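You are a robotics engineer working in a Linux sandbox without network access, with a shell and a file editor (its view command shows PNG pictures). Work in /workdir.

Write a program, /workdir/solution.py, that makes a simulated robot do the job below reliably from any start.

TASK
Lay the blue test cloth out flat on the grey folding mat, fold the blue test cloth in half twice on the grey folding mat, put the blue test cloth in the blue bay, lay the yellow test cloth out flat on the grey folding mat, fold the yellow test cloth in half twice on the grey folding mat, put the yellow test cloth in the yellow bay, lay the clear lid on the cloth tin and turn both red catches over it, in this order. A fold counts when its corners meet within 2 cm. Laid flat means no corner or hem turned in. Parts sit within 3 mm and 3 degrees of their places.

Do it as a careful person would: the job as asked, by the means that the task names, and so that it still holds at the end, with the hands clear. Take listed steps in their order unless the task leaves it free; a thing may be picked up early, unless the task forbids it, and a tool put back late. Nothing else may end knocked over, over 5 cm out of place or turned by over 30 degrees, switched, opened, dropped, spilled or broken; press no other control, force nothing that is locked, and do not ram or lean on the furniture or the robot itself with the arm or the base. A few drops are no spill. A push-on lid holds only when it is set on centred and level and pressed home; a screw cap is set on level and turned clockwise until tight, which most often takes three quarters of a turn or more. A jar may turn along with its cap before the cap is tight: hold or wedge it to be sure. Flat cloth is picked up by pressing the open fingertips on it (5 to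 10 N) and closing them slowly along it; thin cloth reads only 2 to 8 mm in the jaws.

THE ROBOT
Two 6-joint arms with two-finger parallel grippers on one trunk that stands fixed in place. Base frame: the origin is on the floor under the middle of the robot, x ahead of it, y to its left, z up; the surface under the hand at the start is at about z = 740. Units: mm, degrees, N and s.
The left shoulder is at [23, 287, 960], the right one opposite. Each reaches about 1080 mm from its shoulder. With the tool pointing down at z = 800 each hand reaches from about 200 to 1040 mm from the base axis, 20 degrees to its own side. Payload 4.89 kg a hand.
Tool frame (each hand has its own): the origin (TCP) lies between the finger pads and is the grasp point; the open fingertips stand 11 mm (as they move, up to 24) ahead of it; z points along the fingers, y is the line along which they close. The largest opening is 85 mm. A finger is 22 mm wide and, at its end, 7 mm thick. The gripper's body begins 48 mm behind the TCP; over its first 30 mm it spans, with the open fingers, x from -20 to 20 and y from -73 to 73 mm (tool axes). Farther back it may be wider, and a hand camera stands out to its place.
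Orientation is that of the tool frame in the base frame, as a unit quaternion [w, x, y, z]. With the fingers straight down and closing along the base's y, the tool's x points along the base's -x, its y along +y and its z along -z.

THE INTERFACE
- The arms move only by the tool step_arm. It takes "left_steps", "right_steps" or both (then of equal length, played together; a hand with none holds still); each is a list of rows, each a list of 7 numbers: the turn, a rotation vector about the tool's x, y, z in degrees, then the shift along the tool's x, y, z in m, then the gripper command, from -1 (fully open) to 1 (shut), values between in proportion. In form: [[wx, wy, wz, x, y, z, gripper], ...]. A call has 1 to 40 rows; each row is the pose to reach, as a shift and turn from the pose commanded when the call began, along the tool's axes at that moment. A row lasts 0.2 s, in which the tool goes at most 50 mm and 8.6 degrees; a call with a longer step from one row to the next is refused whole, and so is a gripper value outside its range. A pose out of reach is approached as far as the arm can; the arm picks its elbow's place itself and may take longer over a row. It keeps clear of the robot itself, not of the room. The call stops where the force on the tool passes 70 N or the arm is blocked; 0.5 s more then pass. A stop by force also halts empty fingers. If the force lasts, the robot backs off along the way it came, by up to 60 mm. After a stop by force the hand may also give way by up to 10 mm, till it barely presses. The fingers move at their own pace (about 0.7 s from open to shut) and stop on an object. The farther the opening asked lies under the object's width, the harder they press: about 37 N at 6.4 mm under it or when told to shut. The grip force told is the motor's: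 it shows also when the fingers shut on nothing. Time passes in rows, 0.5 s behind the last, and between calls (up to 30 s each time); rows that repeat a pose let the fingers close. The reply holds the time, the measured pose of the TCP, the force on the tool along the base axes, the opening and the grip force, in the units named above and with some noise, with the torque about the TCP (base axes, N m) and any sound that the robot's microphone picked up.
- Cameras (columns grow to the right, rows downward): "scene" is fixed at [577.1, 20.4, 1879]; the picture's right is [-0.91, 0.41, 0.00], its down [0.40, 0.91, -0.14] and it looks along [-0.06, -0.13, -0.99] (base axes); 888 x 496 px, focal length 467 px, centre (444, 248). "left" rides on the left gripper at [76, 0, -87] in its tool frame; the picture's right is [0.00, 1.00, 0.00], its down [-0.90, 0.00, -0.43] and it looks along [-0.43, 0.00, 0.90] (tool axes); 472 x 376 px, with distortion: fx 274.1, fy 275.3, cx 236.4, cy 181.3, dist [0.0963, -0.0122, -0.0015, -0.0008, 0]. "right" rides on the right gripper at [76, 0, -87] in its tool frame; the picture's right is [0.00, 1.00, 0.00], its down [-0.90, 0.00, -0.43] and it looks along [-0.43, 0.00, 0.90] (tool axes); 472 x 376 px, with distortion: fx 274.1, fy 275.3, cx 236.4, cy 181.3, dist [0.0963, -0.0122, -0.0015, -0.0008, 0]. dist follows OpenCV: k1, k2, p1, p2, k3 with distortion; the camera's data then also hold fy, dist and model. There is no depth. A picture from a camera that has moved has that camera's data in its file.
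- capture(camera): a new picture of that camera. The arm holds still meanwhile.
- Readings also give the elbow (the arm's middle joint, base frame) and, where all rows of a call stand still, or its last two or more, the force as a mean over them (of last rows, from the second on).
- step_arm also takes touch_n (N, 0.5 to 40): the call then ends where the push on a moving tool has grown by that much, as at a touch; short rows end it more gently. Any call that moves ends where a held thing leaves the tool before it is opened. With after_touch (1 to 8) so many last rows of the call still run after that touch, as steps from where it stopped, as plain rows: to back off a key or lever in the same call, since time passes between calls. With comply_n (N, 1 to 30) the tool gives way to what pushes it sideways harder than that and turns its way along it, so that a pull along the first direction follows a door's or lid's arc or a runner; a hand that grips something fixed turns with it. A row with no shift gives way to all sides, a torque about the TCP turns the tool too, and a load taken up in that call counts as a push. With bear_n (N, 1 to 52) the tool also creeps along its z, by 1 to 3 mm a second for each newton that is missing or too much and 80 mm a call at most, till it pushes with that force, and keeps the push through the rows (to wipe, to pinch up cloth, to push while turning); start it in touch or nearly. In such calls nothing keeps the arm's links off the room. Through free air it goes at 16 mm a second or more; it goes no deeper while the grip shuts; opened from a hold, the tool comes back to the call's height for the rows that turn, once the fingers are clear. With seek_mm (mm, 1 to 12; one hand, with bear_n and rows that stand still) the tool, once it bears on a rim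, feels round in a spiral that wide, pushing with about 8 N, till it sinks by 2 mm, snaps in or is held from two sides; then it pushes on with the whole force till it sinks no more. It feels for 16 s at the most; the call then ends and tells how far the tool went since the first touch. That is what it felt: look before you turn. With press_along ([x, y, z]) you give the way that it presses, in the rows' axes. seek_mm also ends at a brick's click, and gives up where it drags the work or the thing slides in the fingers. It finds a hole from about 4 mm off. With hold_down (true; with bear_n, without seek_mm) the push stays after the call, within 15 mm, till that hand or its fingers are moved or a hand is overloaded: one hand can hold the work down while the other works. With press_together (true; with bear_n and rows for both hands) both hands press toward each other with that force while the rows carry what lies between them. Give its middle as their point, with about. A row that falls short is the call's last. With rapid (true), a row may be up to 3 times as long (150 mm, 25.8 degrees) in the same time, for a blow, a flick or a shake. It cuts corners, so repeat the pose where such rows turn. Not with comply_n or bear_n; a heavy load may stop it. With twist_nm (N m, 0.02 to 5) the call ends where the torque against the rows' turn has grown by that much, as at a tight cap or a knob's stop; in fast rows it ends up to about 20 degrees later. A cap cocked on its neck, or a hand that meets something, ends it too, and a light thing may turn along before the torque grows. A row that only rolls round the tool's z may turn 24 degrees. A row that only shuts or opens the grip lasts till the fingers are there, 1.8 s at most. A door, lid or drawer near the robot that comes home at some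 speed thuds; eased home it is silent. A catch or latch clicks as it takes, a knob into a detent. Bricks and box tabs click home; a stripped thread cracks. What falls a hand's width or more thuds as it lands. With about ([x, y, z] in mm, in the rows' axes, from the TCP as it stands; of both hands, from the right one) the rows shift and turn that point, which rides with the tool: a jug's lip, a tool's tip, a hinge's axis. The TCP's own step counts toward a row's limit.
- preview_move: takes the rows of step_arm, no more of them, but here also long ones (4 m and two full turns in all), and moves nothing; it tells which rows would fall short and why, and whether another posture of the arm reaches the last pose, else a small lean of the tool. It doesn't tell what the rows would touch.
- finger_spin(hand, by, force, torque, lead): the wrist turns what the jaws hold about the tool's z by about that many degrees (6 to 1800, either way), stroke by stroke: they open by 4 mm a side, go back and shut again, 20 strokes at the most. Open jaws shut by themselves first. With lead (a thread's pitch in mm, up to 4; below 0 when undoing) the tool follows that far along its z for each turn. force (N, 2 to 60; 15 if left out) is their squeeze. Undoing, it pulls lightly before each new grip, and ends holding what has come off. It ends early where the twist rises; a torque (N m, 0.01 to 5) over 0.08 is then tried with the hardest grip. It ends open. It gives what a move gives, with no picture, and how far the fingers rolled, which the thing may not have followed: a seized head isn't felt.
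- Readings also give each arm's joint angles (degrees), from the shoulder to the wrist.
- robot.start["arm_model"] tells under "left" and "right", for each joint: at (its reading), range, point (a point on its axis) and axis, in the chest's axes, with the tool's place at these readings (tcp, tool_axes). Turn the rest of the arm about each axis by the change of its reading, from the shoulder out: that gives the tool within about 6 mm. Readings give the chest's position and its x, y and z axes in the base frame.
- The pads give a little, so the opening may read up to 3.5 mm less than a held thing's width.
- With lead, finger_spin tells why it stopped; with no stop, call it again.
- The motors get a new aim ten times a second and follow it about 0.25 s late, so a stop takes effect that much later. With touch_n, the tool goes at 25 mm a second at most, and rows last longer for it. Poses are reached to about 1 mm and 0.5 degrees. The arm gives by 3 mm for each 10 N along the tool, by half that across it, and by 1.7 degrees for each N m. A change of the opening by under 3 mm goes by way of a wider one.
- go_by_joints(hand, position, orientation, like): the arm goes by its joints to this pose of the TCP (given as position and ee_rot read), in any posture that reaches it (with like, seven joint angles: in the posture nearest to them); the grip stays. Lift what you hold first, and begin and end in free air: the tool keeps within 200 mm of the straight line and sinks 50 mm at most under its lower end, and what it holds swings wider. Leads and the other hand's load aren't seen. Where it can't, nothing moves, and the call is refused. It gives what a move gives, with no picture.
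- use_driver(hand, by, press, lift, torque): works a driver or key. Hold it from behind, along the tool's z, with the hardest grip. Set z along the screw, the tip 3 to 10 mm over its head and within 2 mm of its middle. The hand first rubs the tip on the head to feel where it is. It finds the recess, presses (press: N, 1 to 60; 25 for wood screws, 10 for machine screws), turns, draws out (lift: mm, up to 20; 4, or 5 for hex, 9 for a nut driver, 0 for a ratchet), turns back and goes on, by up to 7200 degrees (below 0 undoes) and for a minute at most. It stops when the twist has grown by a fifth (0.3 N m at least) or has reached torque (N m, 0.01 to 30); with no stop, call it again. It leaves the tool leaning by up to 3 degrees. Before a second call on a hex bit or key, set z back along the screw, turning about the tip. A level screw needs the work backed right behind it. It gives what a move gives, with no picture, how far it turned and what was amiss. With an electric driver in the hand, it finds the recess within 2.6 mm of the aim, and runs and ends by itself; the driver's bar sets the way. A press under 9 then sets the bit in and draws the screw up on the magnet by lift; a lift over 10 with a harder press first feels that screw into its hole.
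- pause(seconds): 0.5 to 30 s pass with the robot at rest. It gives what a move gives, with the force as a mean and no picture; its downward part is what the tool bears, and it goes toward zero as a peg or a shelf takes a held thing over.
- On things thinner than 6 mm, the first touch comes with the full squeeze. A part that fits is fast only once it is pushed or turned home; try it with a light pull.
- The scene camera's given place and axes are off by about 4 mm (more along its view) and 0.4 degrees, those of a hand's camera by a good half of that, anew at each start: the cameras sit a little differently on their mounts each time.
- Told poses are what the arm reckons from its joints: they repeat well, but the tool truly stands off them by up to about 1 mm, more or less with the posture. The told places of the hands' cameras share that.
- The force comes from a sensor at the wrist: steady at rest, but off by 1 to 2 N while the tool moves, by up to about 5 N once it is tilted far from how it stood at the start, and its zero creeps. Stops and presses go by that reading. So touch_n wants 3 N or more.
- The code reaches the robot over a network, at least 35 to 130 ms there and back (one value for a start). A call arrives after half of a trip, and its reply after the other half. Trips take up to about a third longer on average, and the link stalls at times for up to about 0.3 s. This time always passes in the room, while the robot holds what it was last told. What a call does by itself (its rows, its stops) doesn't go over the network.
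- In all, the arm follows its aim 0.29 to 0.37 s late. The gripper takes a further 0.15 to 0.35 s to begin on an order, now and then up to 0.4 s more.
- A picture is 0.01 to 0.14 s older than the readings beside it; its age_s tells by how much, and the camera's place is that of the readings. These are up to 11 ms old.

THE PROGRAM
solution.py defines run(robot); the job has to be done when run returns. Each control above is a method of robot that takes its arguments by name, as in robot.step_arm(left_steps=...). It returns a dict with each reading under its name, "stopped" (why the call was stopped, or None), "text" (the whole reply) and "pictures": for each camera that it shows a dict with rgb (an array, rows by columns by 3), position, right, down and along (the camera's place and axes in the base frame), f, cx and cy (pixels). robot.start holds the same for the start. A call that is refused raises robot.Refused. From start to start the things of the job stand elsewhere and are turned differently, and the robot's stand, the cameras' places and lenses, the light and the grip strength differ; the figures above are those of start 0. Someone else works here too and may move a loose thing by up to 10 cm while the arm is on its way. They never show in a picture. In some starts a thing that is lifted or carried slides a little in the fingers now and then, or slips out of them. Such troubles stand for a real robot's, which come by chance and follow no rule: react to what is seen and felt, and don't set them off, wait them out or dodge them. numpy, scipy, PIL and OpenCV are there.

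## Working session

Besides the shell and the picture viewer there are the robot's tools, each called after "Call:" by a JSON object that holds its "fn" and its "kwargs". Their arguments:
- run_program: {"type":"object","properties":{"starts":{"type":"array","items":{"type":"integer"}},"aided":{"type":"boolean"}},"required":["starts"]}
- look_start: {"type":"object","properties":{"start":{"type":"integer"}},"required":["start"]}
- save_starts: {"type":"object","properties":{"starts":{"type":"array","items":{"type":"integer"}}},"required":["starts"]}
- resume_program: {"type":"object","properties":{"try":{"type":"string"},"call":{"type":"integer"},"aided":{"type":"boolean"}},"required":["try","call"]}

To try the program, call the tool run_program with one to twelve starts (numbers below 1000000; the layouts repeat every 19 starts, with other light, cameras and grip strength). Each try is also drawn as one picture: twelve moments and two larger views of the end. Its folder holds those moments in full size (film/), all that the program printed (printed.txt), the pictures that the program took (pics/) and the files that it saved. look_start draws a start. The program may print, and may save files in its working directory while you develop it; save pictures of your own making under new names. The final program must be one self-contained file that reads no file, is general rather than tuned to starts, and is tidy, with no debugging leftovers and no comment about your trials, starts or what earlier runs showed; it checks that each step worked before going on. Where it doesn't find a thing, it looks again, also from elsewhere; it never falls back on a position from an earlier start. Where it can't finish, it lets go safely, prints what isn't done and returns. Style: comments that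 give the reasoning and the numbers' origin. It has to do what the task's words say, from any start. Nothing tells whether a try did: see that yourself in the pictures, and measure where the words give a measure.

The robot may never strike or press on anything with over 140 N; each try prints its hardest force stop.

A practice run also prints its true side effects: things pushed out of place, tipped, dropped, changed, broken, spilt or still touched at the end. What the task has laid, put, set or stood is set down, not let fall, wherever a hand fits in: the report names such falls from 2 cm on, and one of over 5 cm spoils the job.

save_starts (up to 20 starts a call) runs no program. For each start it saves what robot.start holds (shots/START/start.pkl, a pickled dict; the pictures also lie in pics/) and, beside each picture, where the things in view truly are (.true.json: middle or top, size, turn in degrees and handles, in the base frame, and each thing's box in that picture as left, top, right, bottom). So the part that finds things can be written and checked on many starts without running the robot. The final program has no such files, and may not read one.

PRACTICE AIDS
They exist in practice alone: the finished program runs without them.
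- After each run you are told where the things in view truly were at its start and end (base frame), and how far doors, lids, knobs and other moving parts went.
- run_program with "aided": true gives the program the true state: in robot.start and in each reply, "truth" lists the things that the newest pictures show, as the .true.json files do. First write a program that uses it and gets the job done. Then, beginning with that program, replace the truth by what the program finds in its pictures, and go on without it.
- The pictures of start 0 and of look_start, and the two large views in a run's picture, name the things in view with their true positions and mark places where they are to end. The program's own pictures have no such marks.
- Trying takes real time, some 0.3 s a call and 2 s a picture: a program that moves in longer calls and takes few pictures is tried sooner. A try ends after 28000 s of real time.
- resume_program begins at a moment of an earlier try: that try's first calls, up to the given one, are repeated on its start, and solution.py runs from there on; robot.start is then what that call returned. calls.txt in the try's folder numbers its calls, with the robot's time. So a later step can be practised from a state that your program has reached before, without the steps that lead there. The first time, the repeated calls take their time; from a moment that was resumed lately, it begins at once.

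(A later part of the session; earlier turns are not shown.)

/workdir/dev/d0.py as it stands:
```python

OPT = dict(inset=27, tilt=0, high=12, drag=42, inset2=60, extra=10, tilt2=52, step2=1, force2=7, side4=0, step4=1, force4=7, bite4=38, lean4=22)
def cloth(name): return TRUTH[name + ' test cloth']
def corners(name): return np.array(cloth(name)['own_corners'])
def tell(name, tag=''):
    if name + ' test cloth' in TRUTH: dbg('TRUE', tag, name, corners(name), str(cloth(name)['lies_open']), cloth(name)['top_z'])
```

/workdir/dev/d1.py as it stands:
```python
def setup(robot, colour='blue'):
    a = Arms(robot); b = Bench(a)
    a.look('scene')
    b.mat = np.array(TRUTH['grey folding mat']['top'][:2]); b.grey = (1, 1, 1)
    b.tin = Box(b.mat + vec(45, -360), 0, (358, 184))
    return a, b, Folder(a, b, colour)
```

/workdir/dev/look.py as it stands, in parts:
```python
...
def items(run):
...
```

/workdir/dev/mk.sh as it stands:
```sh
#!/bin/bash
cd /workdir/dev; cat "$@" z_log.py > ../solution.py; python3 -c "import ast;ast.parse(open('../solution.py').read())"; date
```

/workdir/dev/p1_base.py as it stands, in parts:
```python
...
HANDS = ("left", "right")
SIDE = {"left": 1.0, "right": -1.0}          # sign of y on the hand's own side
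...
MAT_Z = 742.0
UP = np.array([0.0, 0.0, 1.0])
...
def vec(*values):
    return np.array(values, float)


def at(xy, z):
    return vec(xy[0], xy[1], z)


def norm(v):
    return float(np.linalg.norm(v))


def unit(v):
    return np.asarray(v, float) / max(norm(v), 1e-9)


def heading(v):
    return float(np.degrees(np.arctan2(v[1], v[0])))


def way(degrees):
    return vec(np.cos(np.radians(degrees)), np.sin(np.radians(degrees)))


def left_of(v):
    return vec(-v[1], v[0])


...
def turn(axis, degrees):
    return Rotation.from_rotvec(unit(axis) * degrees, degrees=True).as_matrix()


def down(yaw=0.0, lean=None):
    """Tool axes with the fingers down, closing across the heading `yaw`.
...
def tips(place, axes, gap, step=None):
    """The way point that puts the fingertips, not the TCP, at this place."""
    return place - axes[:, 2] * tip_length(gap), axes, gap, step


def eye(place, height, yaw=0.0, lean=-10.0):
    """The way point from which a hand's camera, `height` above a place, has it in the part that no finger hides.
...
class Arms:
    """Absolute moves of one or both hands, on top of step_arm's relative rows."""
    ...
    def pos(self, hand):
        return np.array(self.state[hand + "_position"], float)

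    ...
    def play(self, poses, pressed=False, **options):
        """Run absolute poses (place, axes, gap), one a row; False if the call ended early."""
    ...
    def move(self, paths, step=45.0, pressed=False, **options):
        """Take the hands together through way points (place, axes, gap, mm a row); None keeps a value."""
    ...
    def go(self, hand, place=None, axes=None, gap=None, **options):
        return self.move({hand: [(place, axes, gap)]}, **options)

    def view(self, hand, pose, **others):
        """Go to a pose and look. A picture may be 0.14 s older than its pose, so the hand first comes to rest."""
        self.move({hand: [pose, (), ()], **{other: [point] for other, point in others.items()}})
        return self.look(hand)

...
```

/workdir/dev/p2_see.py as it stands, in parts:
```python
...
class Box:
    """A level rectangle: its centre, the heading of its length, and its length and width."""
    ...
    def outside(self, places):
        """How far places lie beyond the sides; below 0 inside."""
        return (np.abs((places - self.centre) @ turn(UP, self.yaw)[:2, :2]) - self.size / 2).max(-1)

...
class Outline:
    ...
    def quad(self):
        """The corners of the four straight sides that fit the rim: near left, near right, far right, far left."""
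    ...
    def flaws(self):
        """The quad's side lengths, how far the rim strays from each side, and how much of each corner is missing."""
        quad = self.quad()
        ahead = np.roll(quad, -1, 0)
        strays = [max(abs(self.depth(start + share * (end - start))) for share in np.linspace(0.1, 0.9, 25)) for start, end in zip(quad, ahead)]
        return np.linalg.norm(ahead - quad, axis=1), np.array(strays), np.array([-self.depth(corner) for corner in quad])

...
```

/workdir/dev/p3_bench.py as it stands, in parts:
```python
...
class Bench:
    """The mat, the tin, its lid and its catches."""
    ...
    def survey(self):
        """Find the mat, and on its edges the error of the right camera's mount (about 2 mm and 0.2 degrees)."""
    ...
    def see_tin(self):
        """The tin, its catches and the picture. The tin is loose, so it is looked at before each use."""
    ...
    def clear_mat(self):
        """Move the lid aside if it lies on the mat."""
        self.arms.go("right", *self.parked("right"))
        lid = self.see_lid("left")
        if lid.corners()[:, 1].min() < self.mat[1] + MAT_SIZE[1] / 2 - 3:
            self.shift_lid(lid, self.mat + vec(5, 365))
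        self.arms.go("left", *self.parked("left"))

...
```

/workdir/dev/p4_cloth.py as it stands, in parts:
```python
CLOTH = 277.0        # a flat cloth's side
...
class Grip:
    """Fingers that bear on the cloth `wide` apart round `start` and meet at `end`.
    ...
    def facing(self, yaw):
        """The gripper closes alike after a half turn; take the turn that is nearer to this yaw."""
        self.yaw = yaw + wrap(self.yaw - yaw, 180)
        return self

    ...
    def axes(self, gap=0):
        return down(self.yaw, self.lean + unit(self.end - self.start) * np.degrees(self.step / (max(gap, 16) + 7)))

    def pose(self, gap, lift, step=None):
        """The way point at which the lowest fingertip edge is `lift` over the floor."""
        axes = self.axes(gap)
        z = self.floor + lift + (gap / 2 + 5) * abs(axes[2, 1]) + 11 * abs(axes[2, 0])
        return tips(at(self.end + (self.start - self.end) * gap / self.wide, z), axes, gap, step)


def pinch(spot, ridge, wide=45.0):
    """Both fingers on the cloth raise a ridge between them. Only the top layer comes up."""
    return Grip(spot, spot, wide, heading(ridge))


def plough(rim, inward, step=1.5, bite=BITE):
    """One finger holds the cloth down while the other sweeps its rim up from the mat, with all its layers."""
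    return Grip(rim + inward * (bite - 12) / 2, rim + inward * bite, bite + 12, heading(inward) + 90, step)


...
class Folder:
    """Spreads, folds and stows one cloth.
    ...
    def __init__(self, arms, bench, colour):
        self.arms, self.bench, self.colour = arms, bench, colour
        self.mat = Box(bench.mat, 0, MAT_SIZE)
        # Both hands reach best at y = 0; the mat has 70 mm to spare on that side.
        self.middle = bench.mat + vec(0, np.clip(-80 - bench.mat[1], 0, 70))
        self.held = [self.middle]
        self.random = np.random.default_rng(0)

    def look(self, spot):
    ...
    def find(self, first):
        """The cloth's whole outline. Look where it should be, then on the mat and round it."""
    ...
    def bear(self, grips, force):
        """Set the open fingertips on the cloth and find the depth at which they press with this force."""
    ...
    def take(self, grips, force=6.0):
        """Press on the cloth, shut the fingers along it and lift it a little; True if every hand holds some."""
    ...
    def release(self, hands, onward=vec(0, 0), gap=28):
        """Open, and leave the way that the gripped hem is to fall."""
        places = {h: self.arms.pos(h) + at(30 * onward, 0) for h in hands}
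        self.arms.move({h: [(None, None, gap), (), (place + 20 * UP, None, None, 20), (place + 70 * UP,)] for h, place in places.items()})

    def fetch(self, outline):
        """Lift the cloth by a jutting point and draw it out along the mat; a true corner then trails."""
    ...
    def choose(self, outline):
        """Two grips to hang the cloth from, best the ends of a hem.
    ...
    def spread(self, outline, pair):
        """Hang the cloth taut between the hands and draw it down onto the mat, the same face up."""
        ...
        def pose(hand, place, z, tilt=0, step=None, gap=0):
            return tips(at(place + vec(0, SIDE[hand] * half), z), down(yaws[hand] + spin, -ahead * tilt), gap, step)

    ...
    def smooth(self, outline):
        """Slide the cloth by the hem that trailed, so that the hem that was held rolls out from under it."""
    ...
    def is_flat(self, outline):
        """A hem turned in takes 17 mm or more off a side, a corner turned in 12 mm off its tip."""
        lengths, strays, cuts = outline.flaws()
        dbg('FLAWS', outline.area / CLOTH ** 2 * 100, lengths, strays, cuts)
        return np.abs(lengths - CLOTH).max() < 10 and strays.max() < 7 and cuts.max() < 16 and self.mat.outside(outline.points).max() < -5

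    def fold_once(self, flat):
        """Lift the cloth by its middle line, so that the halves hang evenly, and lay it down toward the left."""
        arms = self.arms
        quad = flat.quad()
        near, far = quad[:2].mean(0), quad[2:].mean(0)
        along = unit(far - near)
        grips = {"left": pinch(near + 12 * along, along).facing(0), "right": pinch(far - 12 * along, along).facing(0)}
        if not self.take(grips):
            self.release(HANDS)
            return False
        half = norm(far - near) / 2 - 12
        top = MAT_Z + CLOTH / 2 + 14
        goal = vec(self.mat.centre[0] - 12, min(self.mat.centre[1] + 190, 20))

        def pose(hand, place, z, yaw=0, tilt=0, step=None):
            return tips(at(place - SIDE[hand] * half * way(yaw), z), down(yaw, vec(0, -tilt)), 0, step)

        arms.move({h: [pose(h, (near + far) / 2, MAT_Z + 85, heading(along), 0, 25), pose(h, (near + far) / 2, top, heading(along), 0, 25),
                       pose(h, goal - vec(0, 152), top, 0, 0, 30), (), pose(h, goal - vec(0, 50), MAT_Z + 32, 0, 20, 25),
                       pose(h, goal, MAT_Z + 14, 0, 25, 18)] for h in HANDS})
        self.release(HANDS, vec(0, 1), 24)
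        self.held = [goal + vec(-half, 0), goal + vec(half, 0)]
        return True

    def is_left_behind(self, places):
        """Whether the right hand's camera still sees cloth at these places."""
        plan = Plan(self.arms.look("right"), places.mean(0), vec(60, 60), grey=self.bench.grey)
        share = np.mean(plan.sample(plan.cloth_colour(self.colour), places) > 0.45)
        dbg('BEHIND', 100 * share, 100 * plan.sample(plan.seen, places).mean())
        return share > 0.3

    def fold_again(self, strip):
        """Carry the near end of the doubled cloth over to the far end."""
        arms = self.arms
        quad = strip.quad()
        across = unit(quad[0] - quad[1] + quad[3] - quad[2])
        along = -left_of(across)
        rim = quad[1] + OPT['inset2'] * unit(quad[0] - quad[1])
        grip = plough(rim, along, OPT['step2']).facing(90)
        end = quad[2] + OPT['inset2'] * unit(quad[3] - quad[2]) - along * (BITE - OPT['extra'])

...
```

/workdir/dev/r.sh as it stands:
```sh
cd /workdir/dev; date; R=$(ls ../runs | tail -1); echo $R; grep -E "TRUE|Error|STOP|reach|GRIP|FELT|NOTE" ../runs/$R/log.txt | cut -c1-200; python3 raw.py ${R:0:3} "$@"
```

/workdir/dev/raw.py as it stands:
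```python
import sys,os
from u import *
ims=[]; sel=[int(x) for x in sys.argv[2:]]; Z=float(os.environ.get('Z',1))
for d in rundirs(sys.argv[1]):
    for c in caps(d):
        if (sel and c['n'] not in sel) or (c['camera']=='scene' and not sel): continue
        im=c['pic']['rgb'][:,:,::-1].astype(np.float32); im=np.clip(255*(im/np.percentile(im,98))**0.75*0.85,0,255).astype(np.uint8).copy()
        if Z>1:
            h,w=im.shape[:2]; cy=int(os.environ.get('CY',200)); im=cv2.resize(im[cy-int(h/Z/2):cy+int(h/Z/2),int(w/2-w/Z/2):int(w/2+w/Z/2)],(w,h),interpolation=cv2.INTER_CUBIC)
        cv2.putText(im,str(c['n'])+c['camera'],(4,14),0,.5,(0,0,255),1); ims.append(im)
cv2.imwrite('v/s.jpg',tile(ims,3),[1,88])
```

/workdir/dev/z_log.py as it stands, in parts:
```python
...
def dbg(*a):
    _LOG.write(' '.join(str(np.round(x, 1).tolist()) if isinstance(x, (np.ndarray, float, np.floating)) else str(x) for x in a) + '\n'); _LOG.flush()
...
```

View /workdir/dev/v/s.jpg

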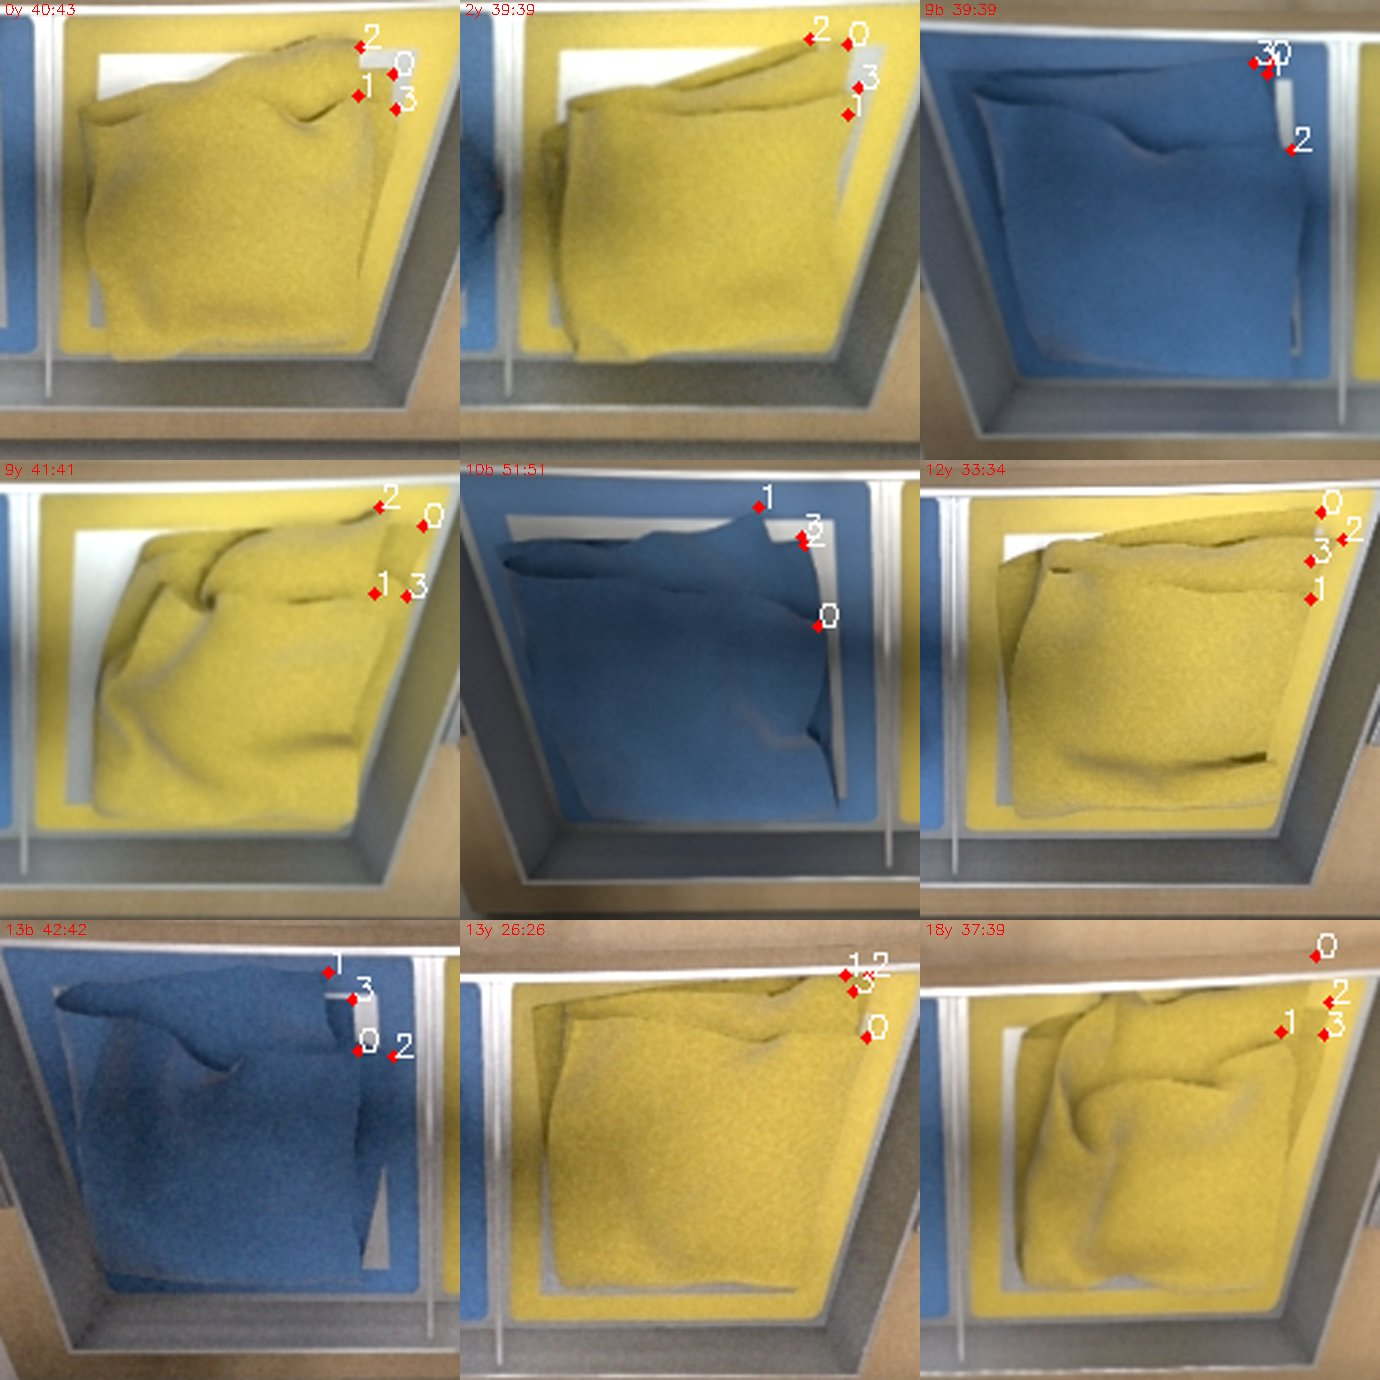

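```bash
cd /workdir/dev; cat > g2.py <<'EOF'
def run(robot):
    a, b, f = setup(robot)
    o = f.find(f.middle); tell('blue', 'fold2'); q = o.quad()
    rim, inward = (q[3] + q[0]) / 2, left_of(unit(q[0] - q[3]))
    a.view('right', eye(at(rim, MAT_Z), 110, 0, 50))
    g = plough(rim, inward, 3, 38).facing(0)
    f.bear({'right': g}, 7); a.look('right'); tell('blue', 'bear')
    for gap in (37, 26, 14, 0):
        a.play({'right': [g.pose(gap, -g.press * min(1, 0.3 + gap / 12))[:3]] * 2}, pressed=True)
        a.look('right'); tell('blue', f'g{gap}')
    a.move({'right': [tips(at(g.end + 30 * inward, MAT_Z + 60), down(g.yaw), 0, 20), tips(at(g.end + 60 * inward, MAT_Z + 115), down(g.yaw), 0, 20), ()]}, pressed=True); a.look('right'); tell('blue', 'up')
    a.move({'right': [tips(at(g.end - 0 * inward, MAT_Z + 90), down(g.yaw), 0, 20), tips(at(g.end - 60 * inward, MAT_Z + 32), down(g.yaw, -20 * inward), 0, 25), tips(at(g.end - 80 * inward, MAT_Z + 14), down(g.yaw, -20 * inward), 0, 18), ()]})
    a.look('right'); tell('blue', 'laid')
    f.release(['right'], 0 * inward, 24)
    a.view('right', eye(at(o.centre - 80 * inward, MAT_Z), 200, 0, 25)); tell('blue', 'again')
EOF
./mk.sh p1_base.py p2_see.py p3_bench.py p4_cloth.py d0.py d1.py g2.py
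```

```text
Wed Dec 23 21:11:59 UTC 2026
```

Call:
{"fn": "resume_program", "kwargs": {"try": "047_start11", "call": 73, "aided": true}}

```text
start 11: the program ran to its end; ended at 162 s after 23 calls; force stops 0; side effects: none; picture: runs/049_start11/film.png
truly, at the start (base frame, mm): blue test cloth middle [909.0, 57.0, 754.0], its own corners [[813.0, 61.0, 741.0], [783.0, 14.0, 741.0], [958.0, -65.0, 764.0], [996.0, 132.0, 745.0]], 40% lying open; grey folding mat top [595.0, -82.0, 742.0], turned -90.0 degrees; blue bay top [550.0, -442.0, 744.0], turned -90.0 degrees; yellow test cloth middle [959.0, -198.0, 755.0], its own corners [[952.0, -151.0, 741.0], [881.0, -191.0, 759.0], [962.0, -324.0, 741.0], [1038.0, -199.0, 741.0]], 27% lying open; yellow bay top [730.0, -442.0, 744.0], turned -90.0 degrees; clear tin lid middle [708.0, 286.0, 757.0], turned 98.0 degrees; cloth tin middle [640.0, -442.0, 765.0], turned -90.0 degrees; front turn catch middle [448.0, -438.0, 800.0], turned to -0.0 degrees (shut 0.0, open 90.0); back turn catch middle [832.0, -438.0, 800.0], turned to 0.0 degrees (shut 0.0, open 90.0)
truly, at the end (base frame, mm): blue test cloth middle [667.0, 54.0, 747.0], its own corners [[590.0, 7.0, 743.0], [600.0, 1.0, 744.0], [620.0, -30.0, 746.0], [594.0, 7.0, 743.0]], 28% lying open; grey folding mat top [595.0, -82.0, 742.0], turned -90.0 degrees; blue bay top [550.0, -442.0, 744.0], turned -90.0 degrees; yellow test cloth middle [959.0, -198.0, 755.0], its own corners [[952.0, -151.0, 741.0], [881.0, -191.0, 759.0], [962.0, -324.0, 741.0], [1038.0, -199.0, 741.0]], 27% lying open; yellow bay top [730.0, -442.0, 744.0], turned -90.0 degrees; clear tin lid middle [708.0, 286.0, 757.0], turned 98.0 degrees
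truly, parts that move: front turn catch turns from 0 (shut) to 90 (open) degrees: -0 at the start, -0 to -0 on the way, -0 at the end; back turn catch turns from 0 (shut) to 90 (open) degrees: 0 at the start, 0 to 0 on the way, 0 at the end
```

```bash
cd /workdir/dev; tail -8 ../runs/047_start11/calls.txt | cut -c1-100; ./r.sh; grep step_arm ../runs/$(ls ../runs | tail -1)/log.txt | sed 's/T\[[^]]*\]//g' | cut -c1-170 | sed -n 3,25p
```

```text
70 130.2 s capture
71 132.5 s step_arm
72 136.4 s step_arm
73 136.5 s capture
74 140.7 s step_arm
75 140.8 s capture
76 144.9 s step_arm
77 145.0 s capture
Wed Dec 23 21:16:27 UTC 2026
049_start11
TRUE fold2 blue [[592.0, -79.0, 743.0], [603.0, -89.0, 747.0], [603.0, -83.0, 743.0], [595.0, -77.0, 743.0]] 0.25 774.0
FELT 2.9
TRUE bear blue [[589.0, -79.0, 743.0], [600.0, -88.0, 745.0], [603.0, -83.0, 744.0], [591.0, -76.0, 743.0]] 0.24 774.0
TRUE g37 blue [[589.0, -78.0, 743.0], [600.0, -87.0, 745.0], [603.0, -83.0, 743.0], [590.0, -76.0, 743.0]] 0.24 774.0
TRUE g26 blue [[589.0, -78.0, 743.0], [600.0, -86.0, 745.0], [603.0, -83.0, 743.0], [590.0, -75.0, 743.0]] 0.24 773.0
TRUE g14 blue [[588.0, -77.0, 743.0], [598.0, -85.0, 744.0], [603.0, -83.0, 743.0], [588.0, -73.0, 743.0]] 0.24 778.0
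TRUE g0 blue [[588.0, -79.0, 743.0], [599.0, -86.0, 744.0], [603.0, -83.0, 743.0], [587.0, -74.0, 743.0]] 0.23 784.0
TRUE up blue [[598.0, -26.0, 759.0], [603.0, -39.0, 760.0], [615.0, -71.0, 745.0], [600.0, -28.0, 758.0]] 0.09 893.0
TRUE laid blue [[590.0, 7.0, 743.0], [600.0, 1.0, 744.0], [620.0, -30.0, 746.0], [594.0, 7.0, 743.0]] 0.24 793.0
TRUE again blue [[590.0, 7.0, 743.0], [600.0, 1.0, 744.0], [620.0, -30.0, 746.0], [594.0, 7.0, 743.0]] 0.28 775.0
[6 9s t=143.6] step_arm 10  r:[663.9, 38.2, 790.2] F[0.4, 0.6, -0.3]  g50.3/0.1
[7 15s t=145.3] step_arm 5  r:[664.2, 38.3, 764.7] F[-0.3, -0.6, 2.6]  g50.3/0.4
[9 21s t=146.5] step_arm 2  r:[663.6, 33.6, 766.5] F[-1.8, 1.0, 6.1]  g37.7/0.5
[11 29s t=148.3] step_arm 2  r:[663.4, 29.4, 767.6] F[0.4, 4.7, 5.8]  g26.3/2.1
[13 38s t=150.1] step_arm 2  r:[663.5, 23.1, 767.7] F[-0.8, 2.9, 5.4]  g13.3/4.3
[15 50s t=151.9] step_arm 2  r:[662.8, 16.2, 768.2] F[2.2, 2.6, 4.7]  g3.7/10.3
[17 63s t=154.5] step_arm 9  r:[657.7, -48.0, 881.1] F[0.3, -0.1, -1.1]  g3.0/7.4
[19 83s t=157.5] step_arm 11  r:[666.5, 83.9, 779.7] F[0.5, -1.5, 1.1]  g3.0/7.3
[21 94s t=159.9] step_arm 5  r:[666.7, 84.2, 848.8] F[1.7, -1.3, -1.4]  g23.7/0.1
[22 96s t=162.0] step_arm 7  r:[602.3, 59.1, 896.3] F[0.9, -0.7, -2.7]  g84.7/0.0
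```

View /workdir/dev/v/s.jpg

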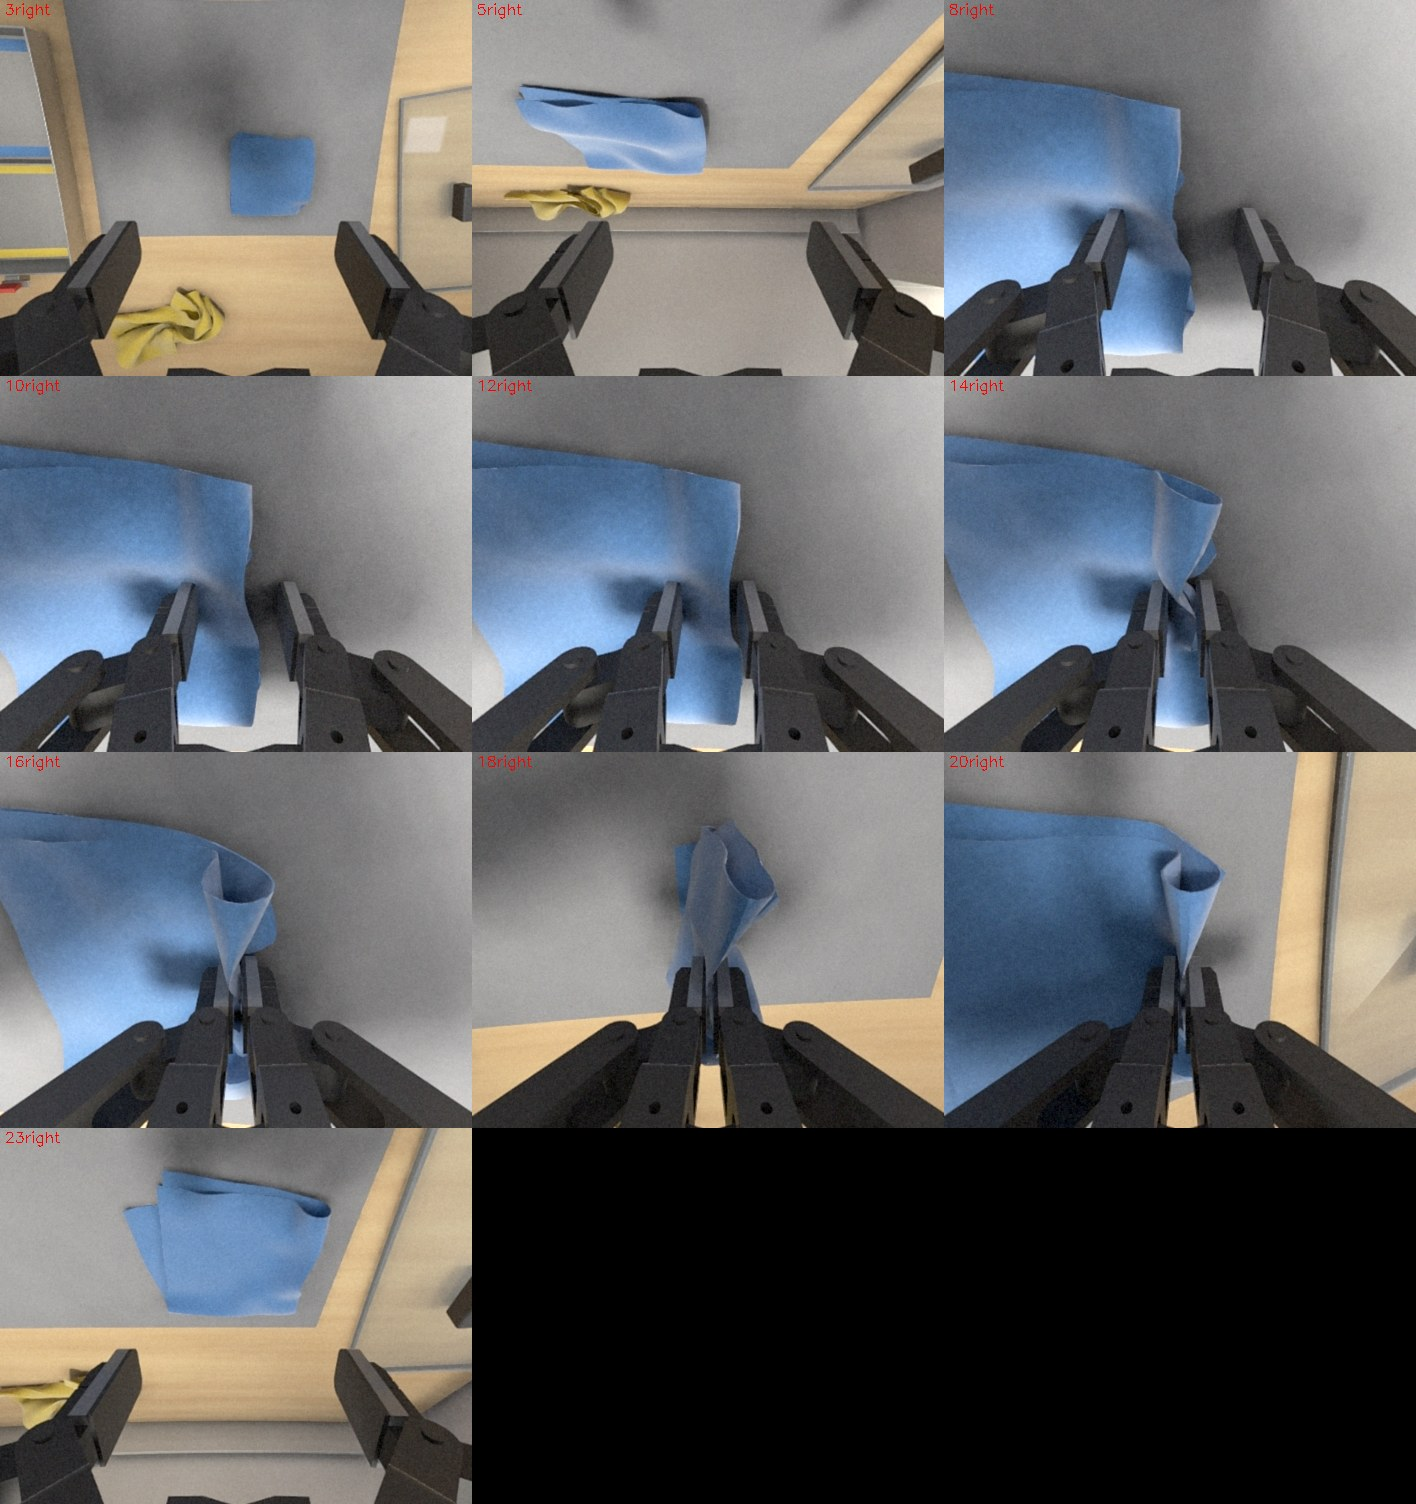

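```bash
cd /workdir/dev; cp p4_cloth.py p4_old.py; python3 - <<'EOF'
s=open('p4_cloth.py').read()
i=s.index("    def fold_once(self, flat):")
s=s[:i]+'''    def fold_once(self, flat):
        """Lift the cloth by its middle line, so that the halves hang evenly, and lay it down toward the tin."""
        arms = self.arms
        quad = flat.quad()
        near, far = quad[:2].mean(0), quad[2:].mean(0)
        along = unit(far - near)
        grips = {"left": pinch(near + 12 * along, along).facing(0), "right": pinch(far - 12 * along, along).facing(0)}
        if not self.take(grips):
            self.release(HANDS)
            return False
        half = norm(far - near) / 2 - 12
        top = MAT_Z + CLOTH / 2 + 14
        goal = self.middle + vec(-12, -70)

        def pose(hand, place, z, yaw=0, tilt=0, step=None):
            return tips(at(place - SIDE[hand] * half * way(yaw), z), down(yaw, vec(0, tilt)), 0, step)

        arms.move({h: [pose(h, (near + far) / 2, MAT_Z + 85, heading(along), 0, 25), pose(h, (near + far) / 2, top, heading(along), 0, 25),
                       pose(h, goal + vec(0, 152), top, 0, 0, 30), (), pose(h, goal + vec(0, 50), MAT_Z + 32, 0, 20, 25),
                       pose(h, goal, MAT_Z + 14, 0, 25, 18)] for h in HANDS})
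        self.release(HANDS, vec(0, -1), 24)
        self.held = [goal + vec(-half, 0), goal + vec(half, 0)]
        return True

    def fold_again(self, strip):
        arms = self.arms
        quad = strip.quad()
        vertex, rim = quad[1:3].mean(0), (quad[0] + quad[3]) / 2
        inward = left_of(unit(quad[0] - quad[3]))
        lower, upper = pinch(rim, inward).facing(-90), pinch(vertex - 13 * inward, inward).facing(90)
        lower.lean, upper.lean = -4 * inward, -5 * inward
        grips = {"left": lower, "right": upper}
        arms.go("right", at(vertex + 60 * inward, 900), upper.axes(), 45)
        self.bear({"left": lower}, 5)
        arms.look("left"); tell(self.colour, 'borne')

        def shifted(drag, lean):
            lower.start = lower.end = rim + drag * inward
            lower.lean = lean * inward
            return lower.pose(lower.wide, -lower.press, 5)

        arms.move({"left": [shifted(OPT['drag2'], -4), ()]}, pressed=True)
        arms.look("left"); tell(self.colour, 'drag')
        rock = shifted(OPT['drag2'], 0)
        lower.press += 1.5
        arms.move({"left": [rock, shifted(OPT['drag2'] - 1, OPT['lean2']), ()]}, pressed=True)
        self.bear({"right": upper}, 8)
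        shares = [*np.linspace(1, 0, 7), 0, 0]
        arms.play({h: [g.pose(g.wide * now, -g.press * min(1, 0.3 + 4 * now))[:2] + (g.wide * then,) for now, then in zip(shares, shares[1:])]
                   for h, g in grips.items()}, pressed=True)
        middle, half = (lower.end + upper.end) / 2, norm(lower.end - upper.end) / 2
        onward = vec(self.sense, 0)
        goal = vec(self.mat.centre[0] + (40 if self.sense < 0 else 10), max(self.mat.centre[1] - 120, -250))

        def pose(hand, place, z, yaw=90, tilt=0, step=None, gap=0):
            lean = -way(yaw) * (grips[hand].lean @ inward) - onward * tilt
            return tips(at(place + SIDE[hand] * half * way(yaw), MAT_Z + z), down(-SIDE[hand] * 90 + yaw - 90, lean), gap, step)

        yaw, tilt = heading(-inward), OPT['tilt2']
        arms.move({h: [pose(h, middle, 70, yaw, 0, 20), ()] for h in HANDS}, pressed=True)
        dbg('GRIP', *[arms.gap(h) for h in grips]); arms.look("left"); tell(self.colour, 'z70')
        arms.move({h: [pose(h, middle, 148, yaw, 0, 20), pose(h, goal - 148 * onward, 148, 90, 0, 30), (), ()] for h in HANDS})
        arms.look("left"); tell(self.colour, 'hang')
        arms.move({h: [pose(h, goal - 50 * onward, 32, 90, 0.8 * tilt, 25), pose(h, goal, 15, 90, tilt, 18)] for h in HANDS})
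        self.release(HANDS, 0.5 * onward, 24)
        self.held = [goal + vec(0, -half), goal + vec(0, half)]
        return True

    def stow(self, packet, bay):
        arms = self.arms
        onward = vec(self.sense, 0)
        spot = self.held[0] + vec(0, -OPT['out4'])
        grip = Grip(spot + 12 * onward, spot, 50, 90).facing(90)
        grip.lean = -onward * OPT['tilt4']
        arms.move({"right": [grip.pose(50, 80), grip.pose(50, 20), grip.pose(50, 2, 9), ()]})
        arms.look("right"); tell(self.colour, 'open4')
        shares = [*np.linspace(1, 0, 6), 0, 0]
        arms.play({"right": [grip.pose(50 * now, 2 + 2 * (1 - now))[:2] + (50 * then,) for now, then in zip(shares, shares[1:])]})
        dbg('GRIP', arms.gap("right")); arms.look("right"); tell(self.colour, 'shut4')
        diagonal = turn(UP, bay.yaw)[:2, :2] @ vec(self.sense, -1)

        def pose(place, z, lean, step=25, gap=0):
            return tips(at(place, z), down(90 + bay.yaw, vec(0, -lean)), gap, step)

        entry, end = bay.centre - 92 * diagonal, bay.centre + diagonal * vec(62, 52)
        high = OPT['high4']
        arms.move({"right": [pose(spot + 0.15 * (entry - spot), MAT_Z + 0.6 * high, 10), pose(entry, MAT_Z + high, 20), ()]})
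        arms.look("right"); tell(self.colour, 'entry')
        arms.move({"right": [pose(bay.centre - 10 * diagonal, MAT_Z + 0.5 * high + 30, 20), pose(end - 15 * diagonal, 778, 22, 18), pose(end, 760, 22, 12), ()]})
        place = arms.pos("right")
        arms.move({"right": [(None, None, 22), (), (place + 30 * UP, None, None, 12), (place + vec(0, 50, 130),)]})
        return True
'''
s=s.replace("        self.held = [self.middle]\n","        self.held = [self.middle]\n        self.sense = -1 if colour == \"blue\" else 1\n")
open('p4_cloth.py','w').write(s)
EOF
cat > f1.py <<'EOF'
def run(robot):
    a = Arms(robot); b = Bench(a)
    rng = np.random.default_rng(int(abs(a.pos('right').sum() * 100) + 1000 * robot.start['pictures']['scene']['f']))
    pick = lambda *v: v[rng.integers(len(v))]
    b.survey(); b.see_tin(); b.clear_mat()
    for colour, off, sx in (('blue', (315, 140), -90), ('yellow', (340, -130), 90))[:1]:
        f = Folder(a, b, colour); f.random = rng
        o = f.find(b.mat + off)
        for it in range(6):
            tell(colour, f'it{it}')
            flat = f.is_flat(o)
            if not flat and o.area > 0.86 * CLOTH ** 2 and len(f.held) == 2:
                f.smooth(o); o = f.find(f.middle); tell(colour, 'smooth'); flat = f.is_flat(o)
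            if flat or it == 5: break
            OPT.update(pick(dict(tilt=0, high=12), dict(tilt=-12, high=9)), inset=27)
            pair = f.choose(o) if f.mat.outside(o.centre) < 0 else None
            if pair: f.spread(o, pair)
            else: f.fetch(o)
            o = f.find(f.middle)
        OPT.update(drag2=pick(15, 19), lean2=pick(24, 30), tilt2=pick(25, 35), out4=pick(2, 7), tilt4=pick(5, 18), high4=pick(80, 120))
        dbg('KW', *[f'{k}={v}' for k, v in OPT.items()])
        for k in range(2):
            ok = f.fold_once(o); o = f.find(f.middle); tell(colour, 'fold1'); dbg('QUAD', o.quad(), *o.flaws())
            if ok: break
        f.fold_again(o); o = f.find(f.middle); tell(colour, 'fold2'); dbg('QUAD', o.quad(), *o.flaws())
        tin = b.see_tin()[0]; bay = Box(tin.centre + sx * way(tin.yaw), tin.yaw, (174, 174))
        f.stow(o, bay)
        b.see_tin(); tell(colour, 'bay'); dbg('BAY', bay.centre, b.tin.centre - tin.centre)
EOF
./mk.sh p1_base.py p2_see.py p3_bench.py p4_cloth.py d0.py f1.py
```

```text
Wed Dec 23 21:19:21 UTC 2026
```

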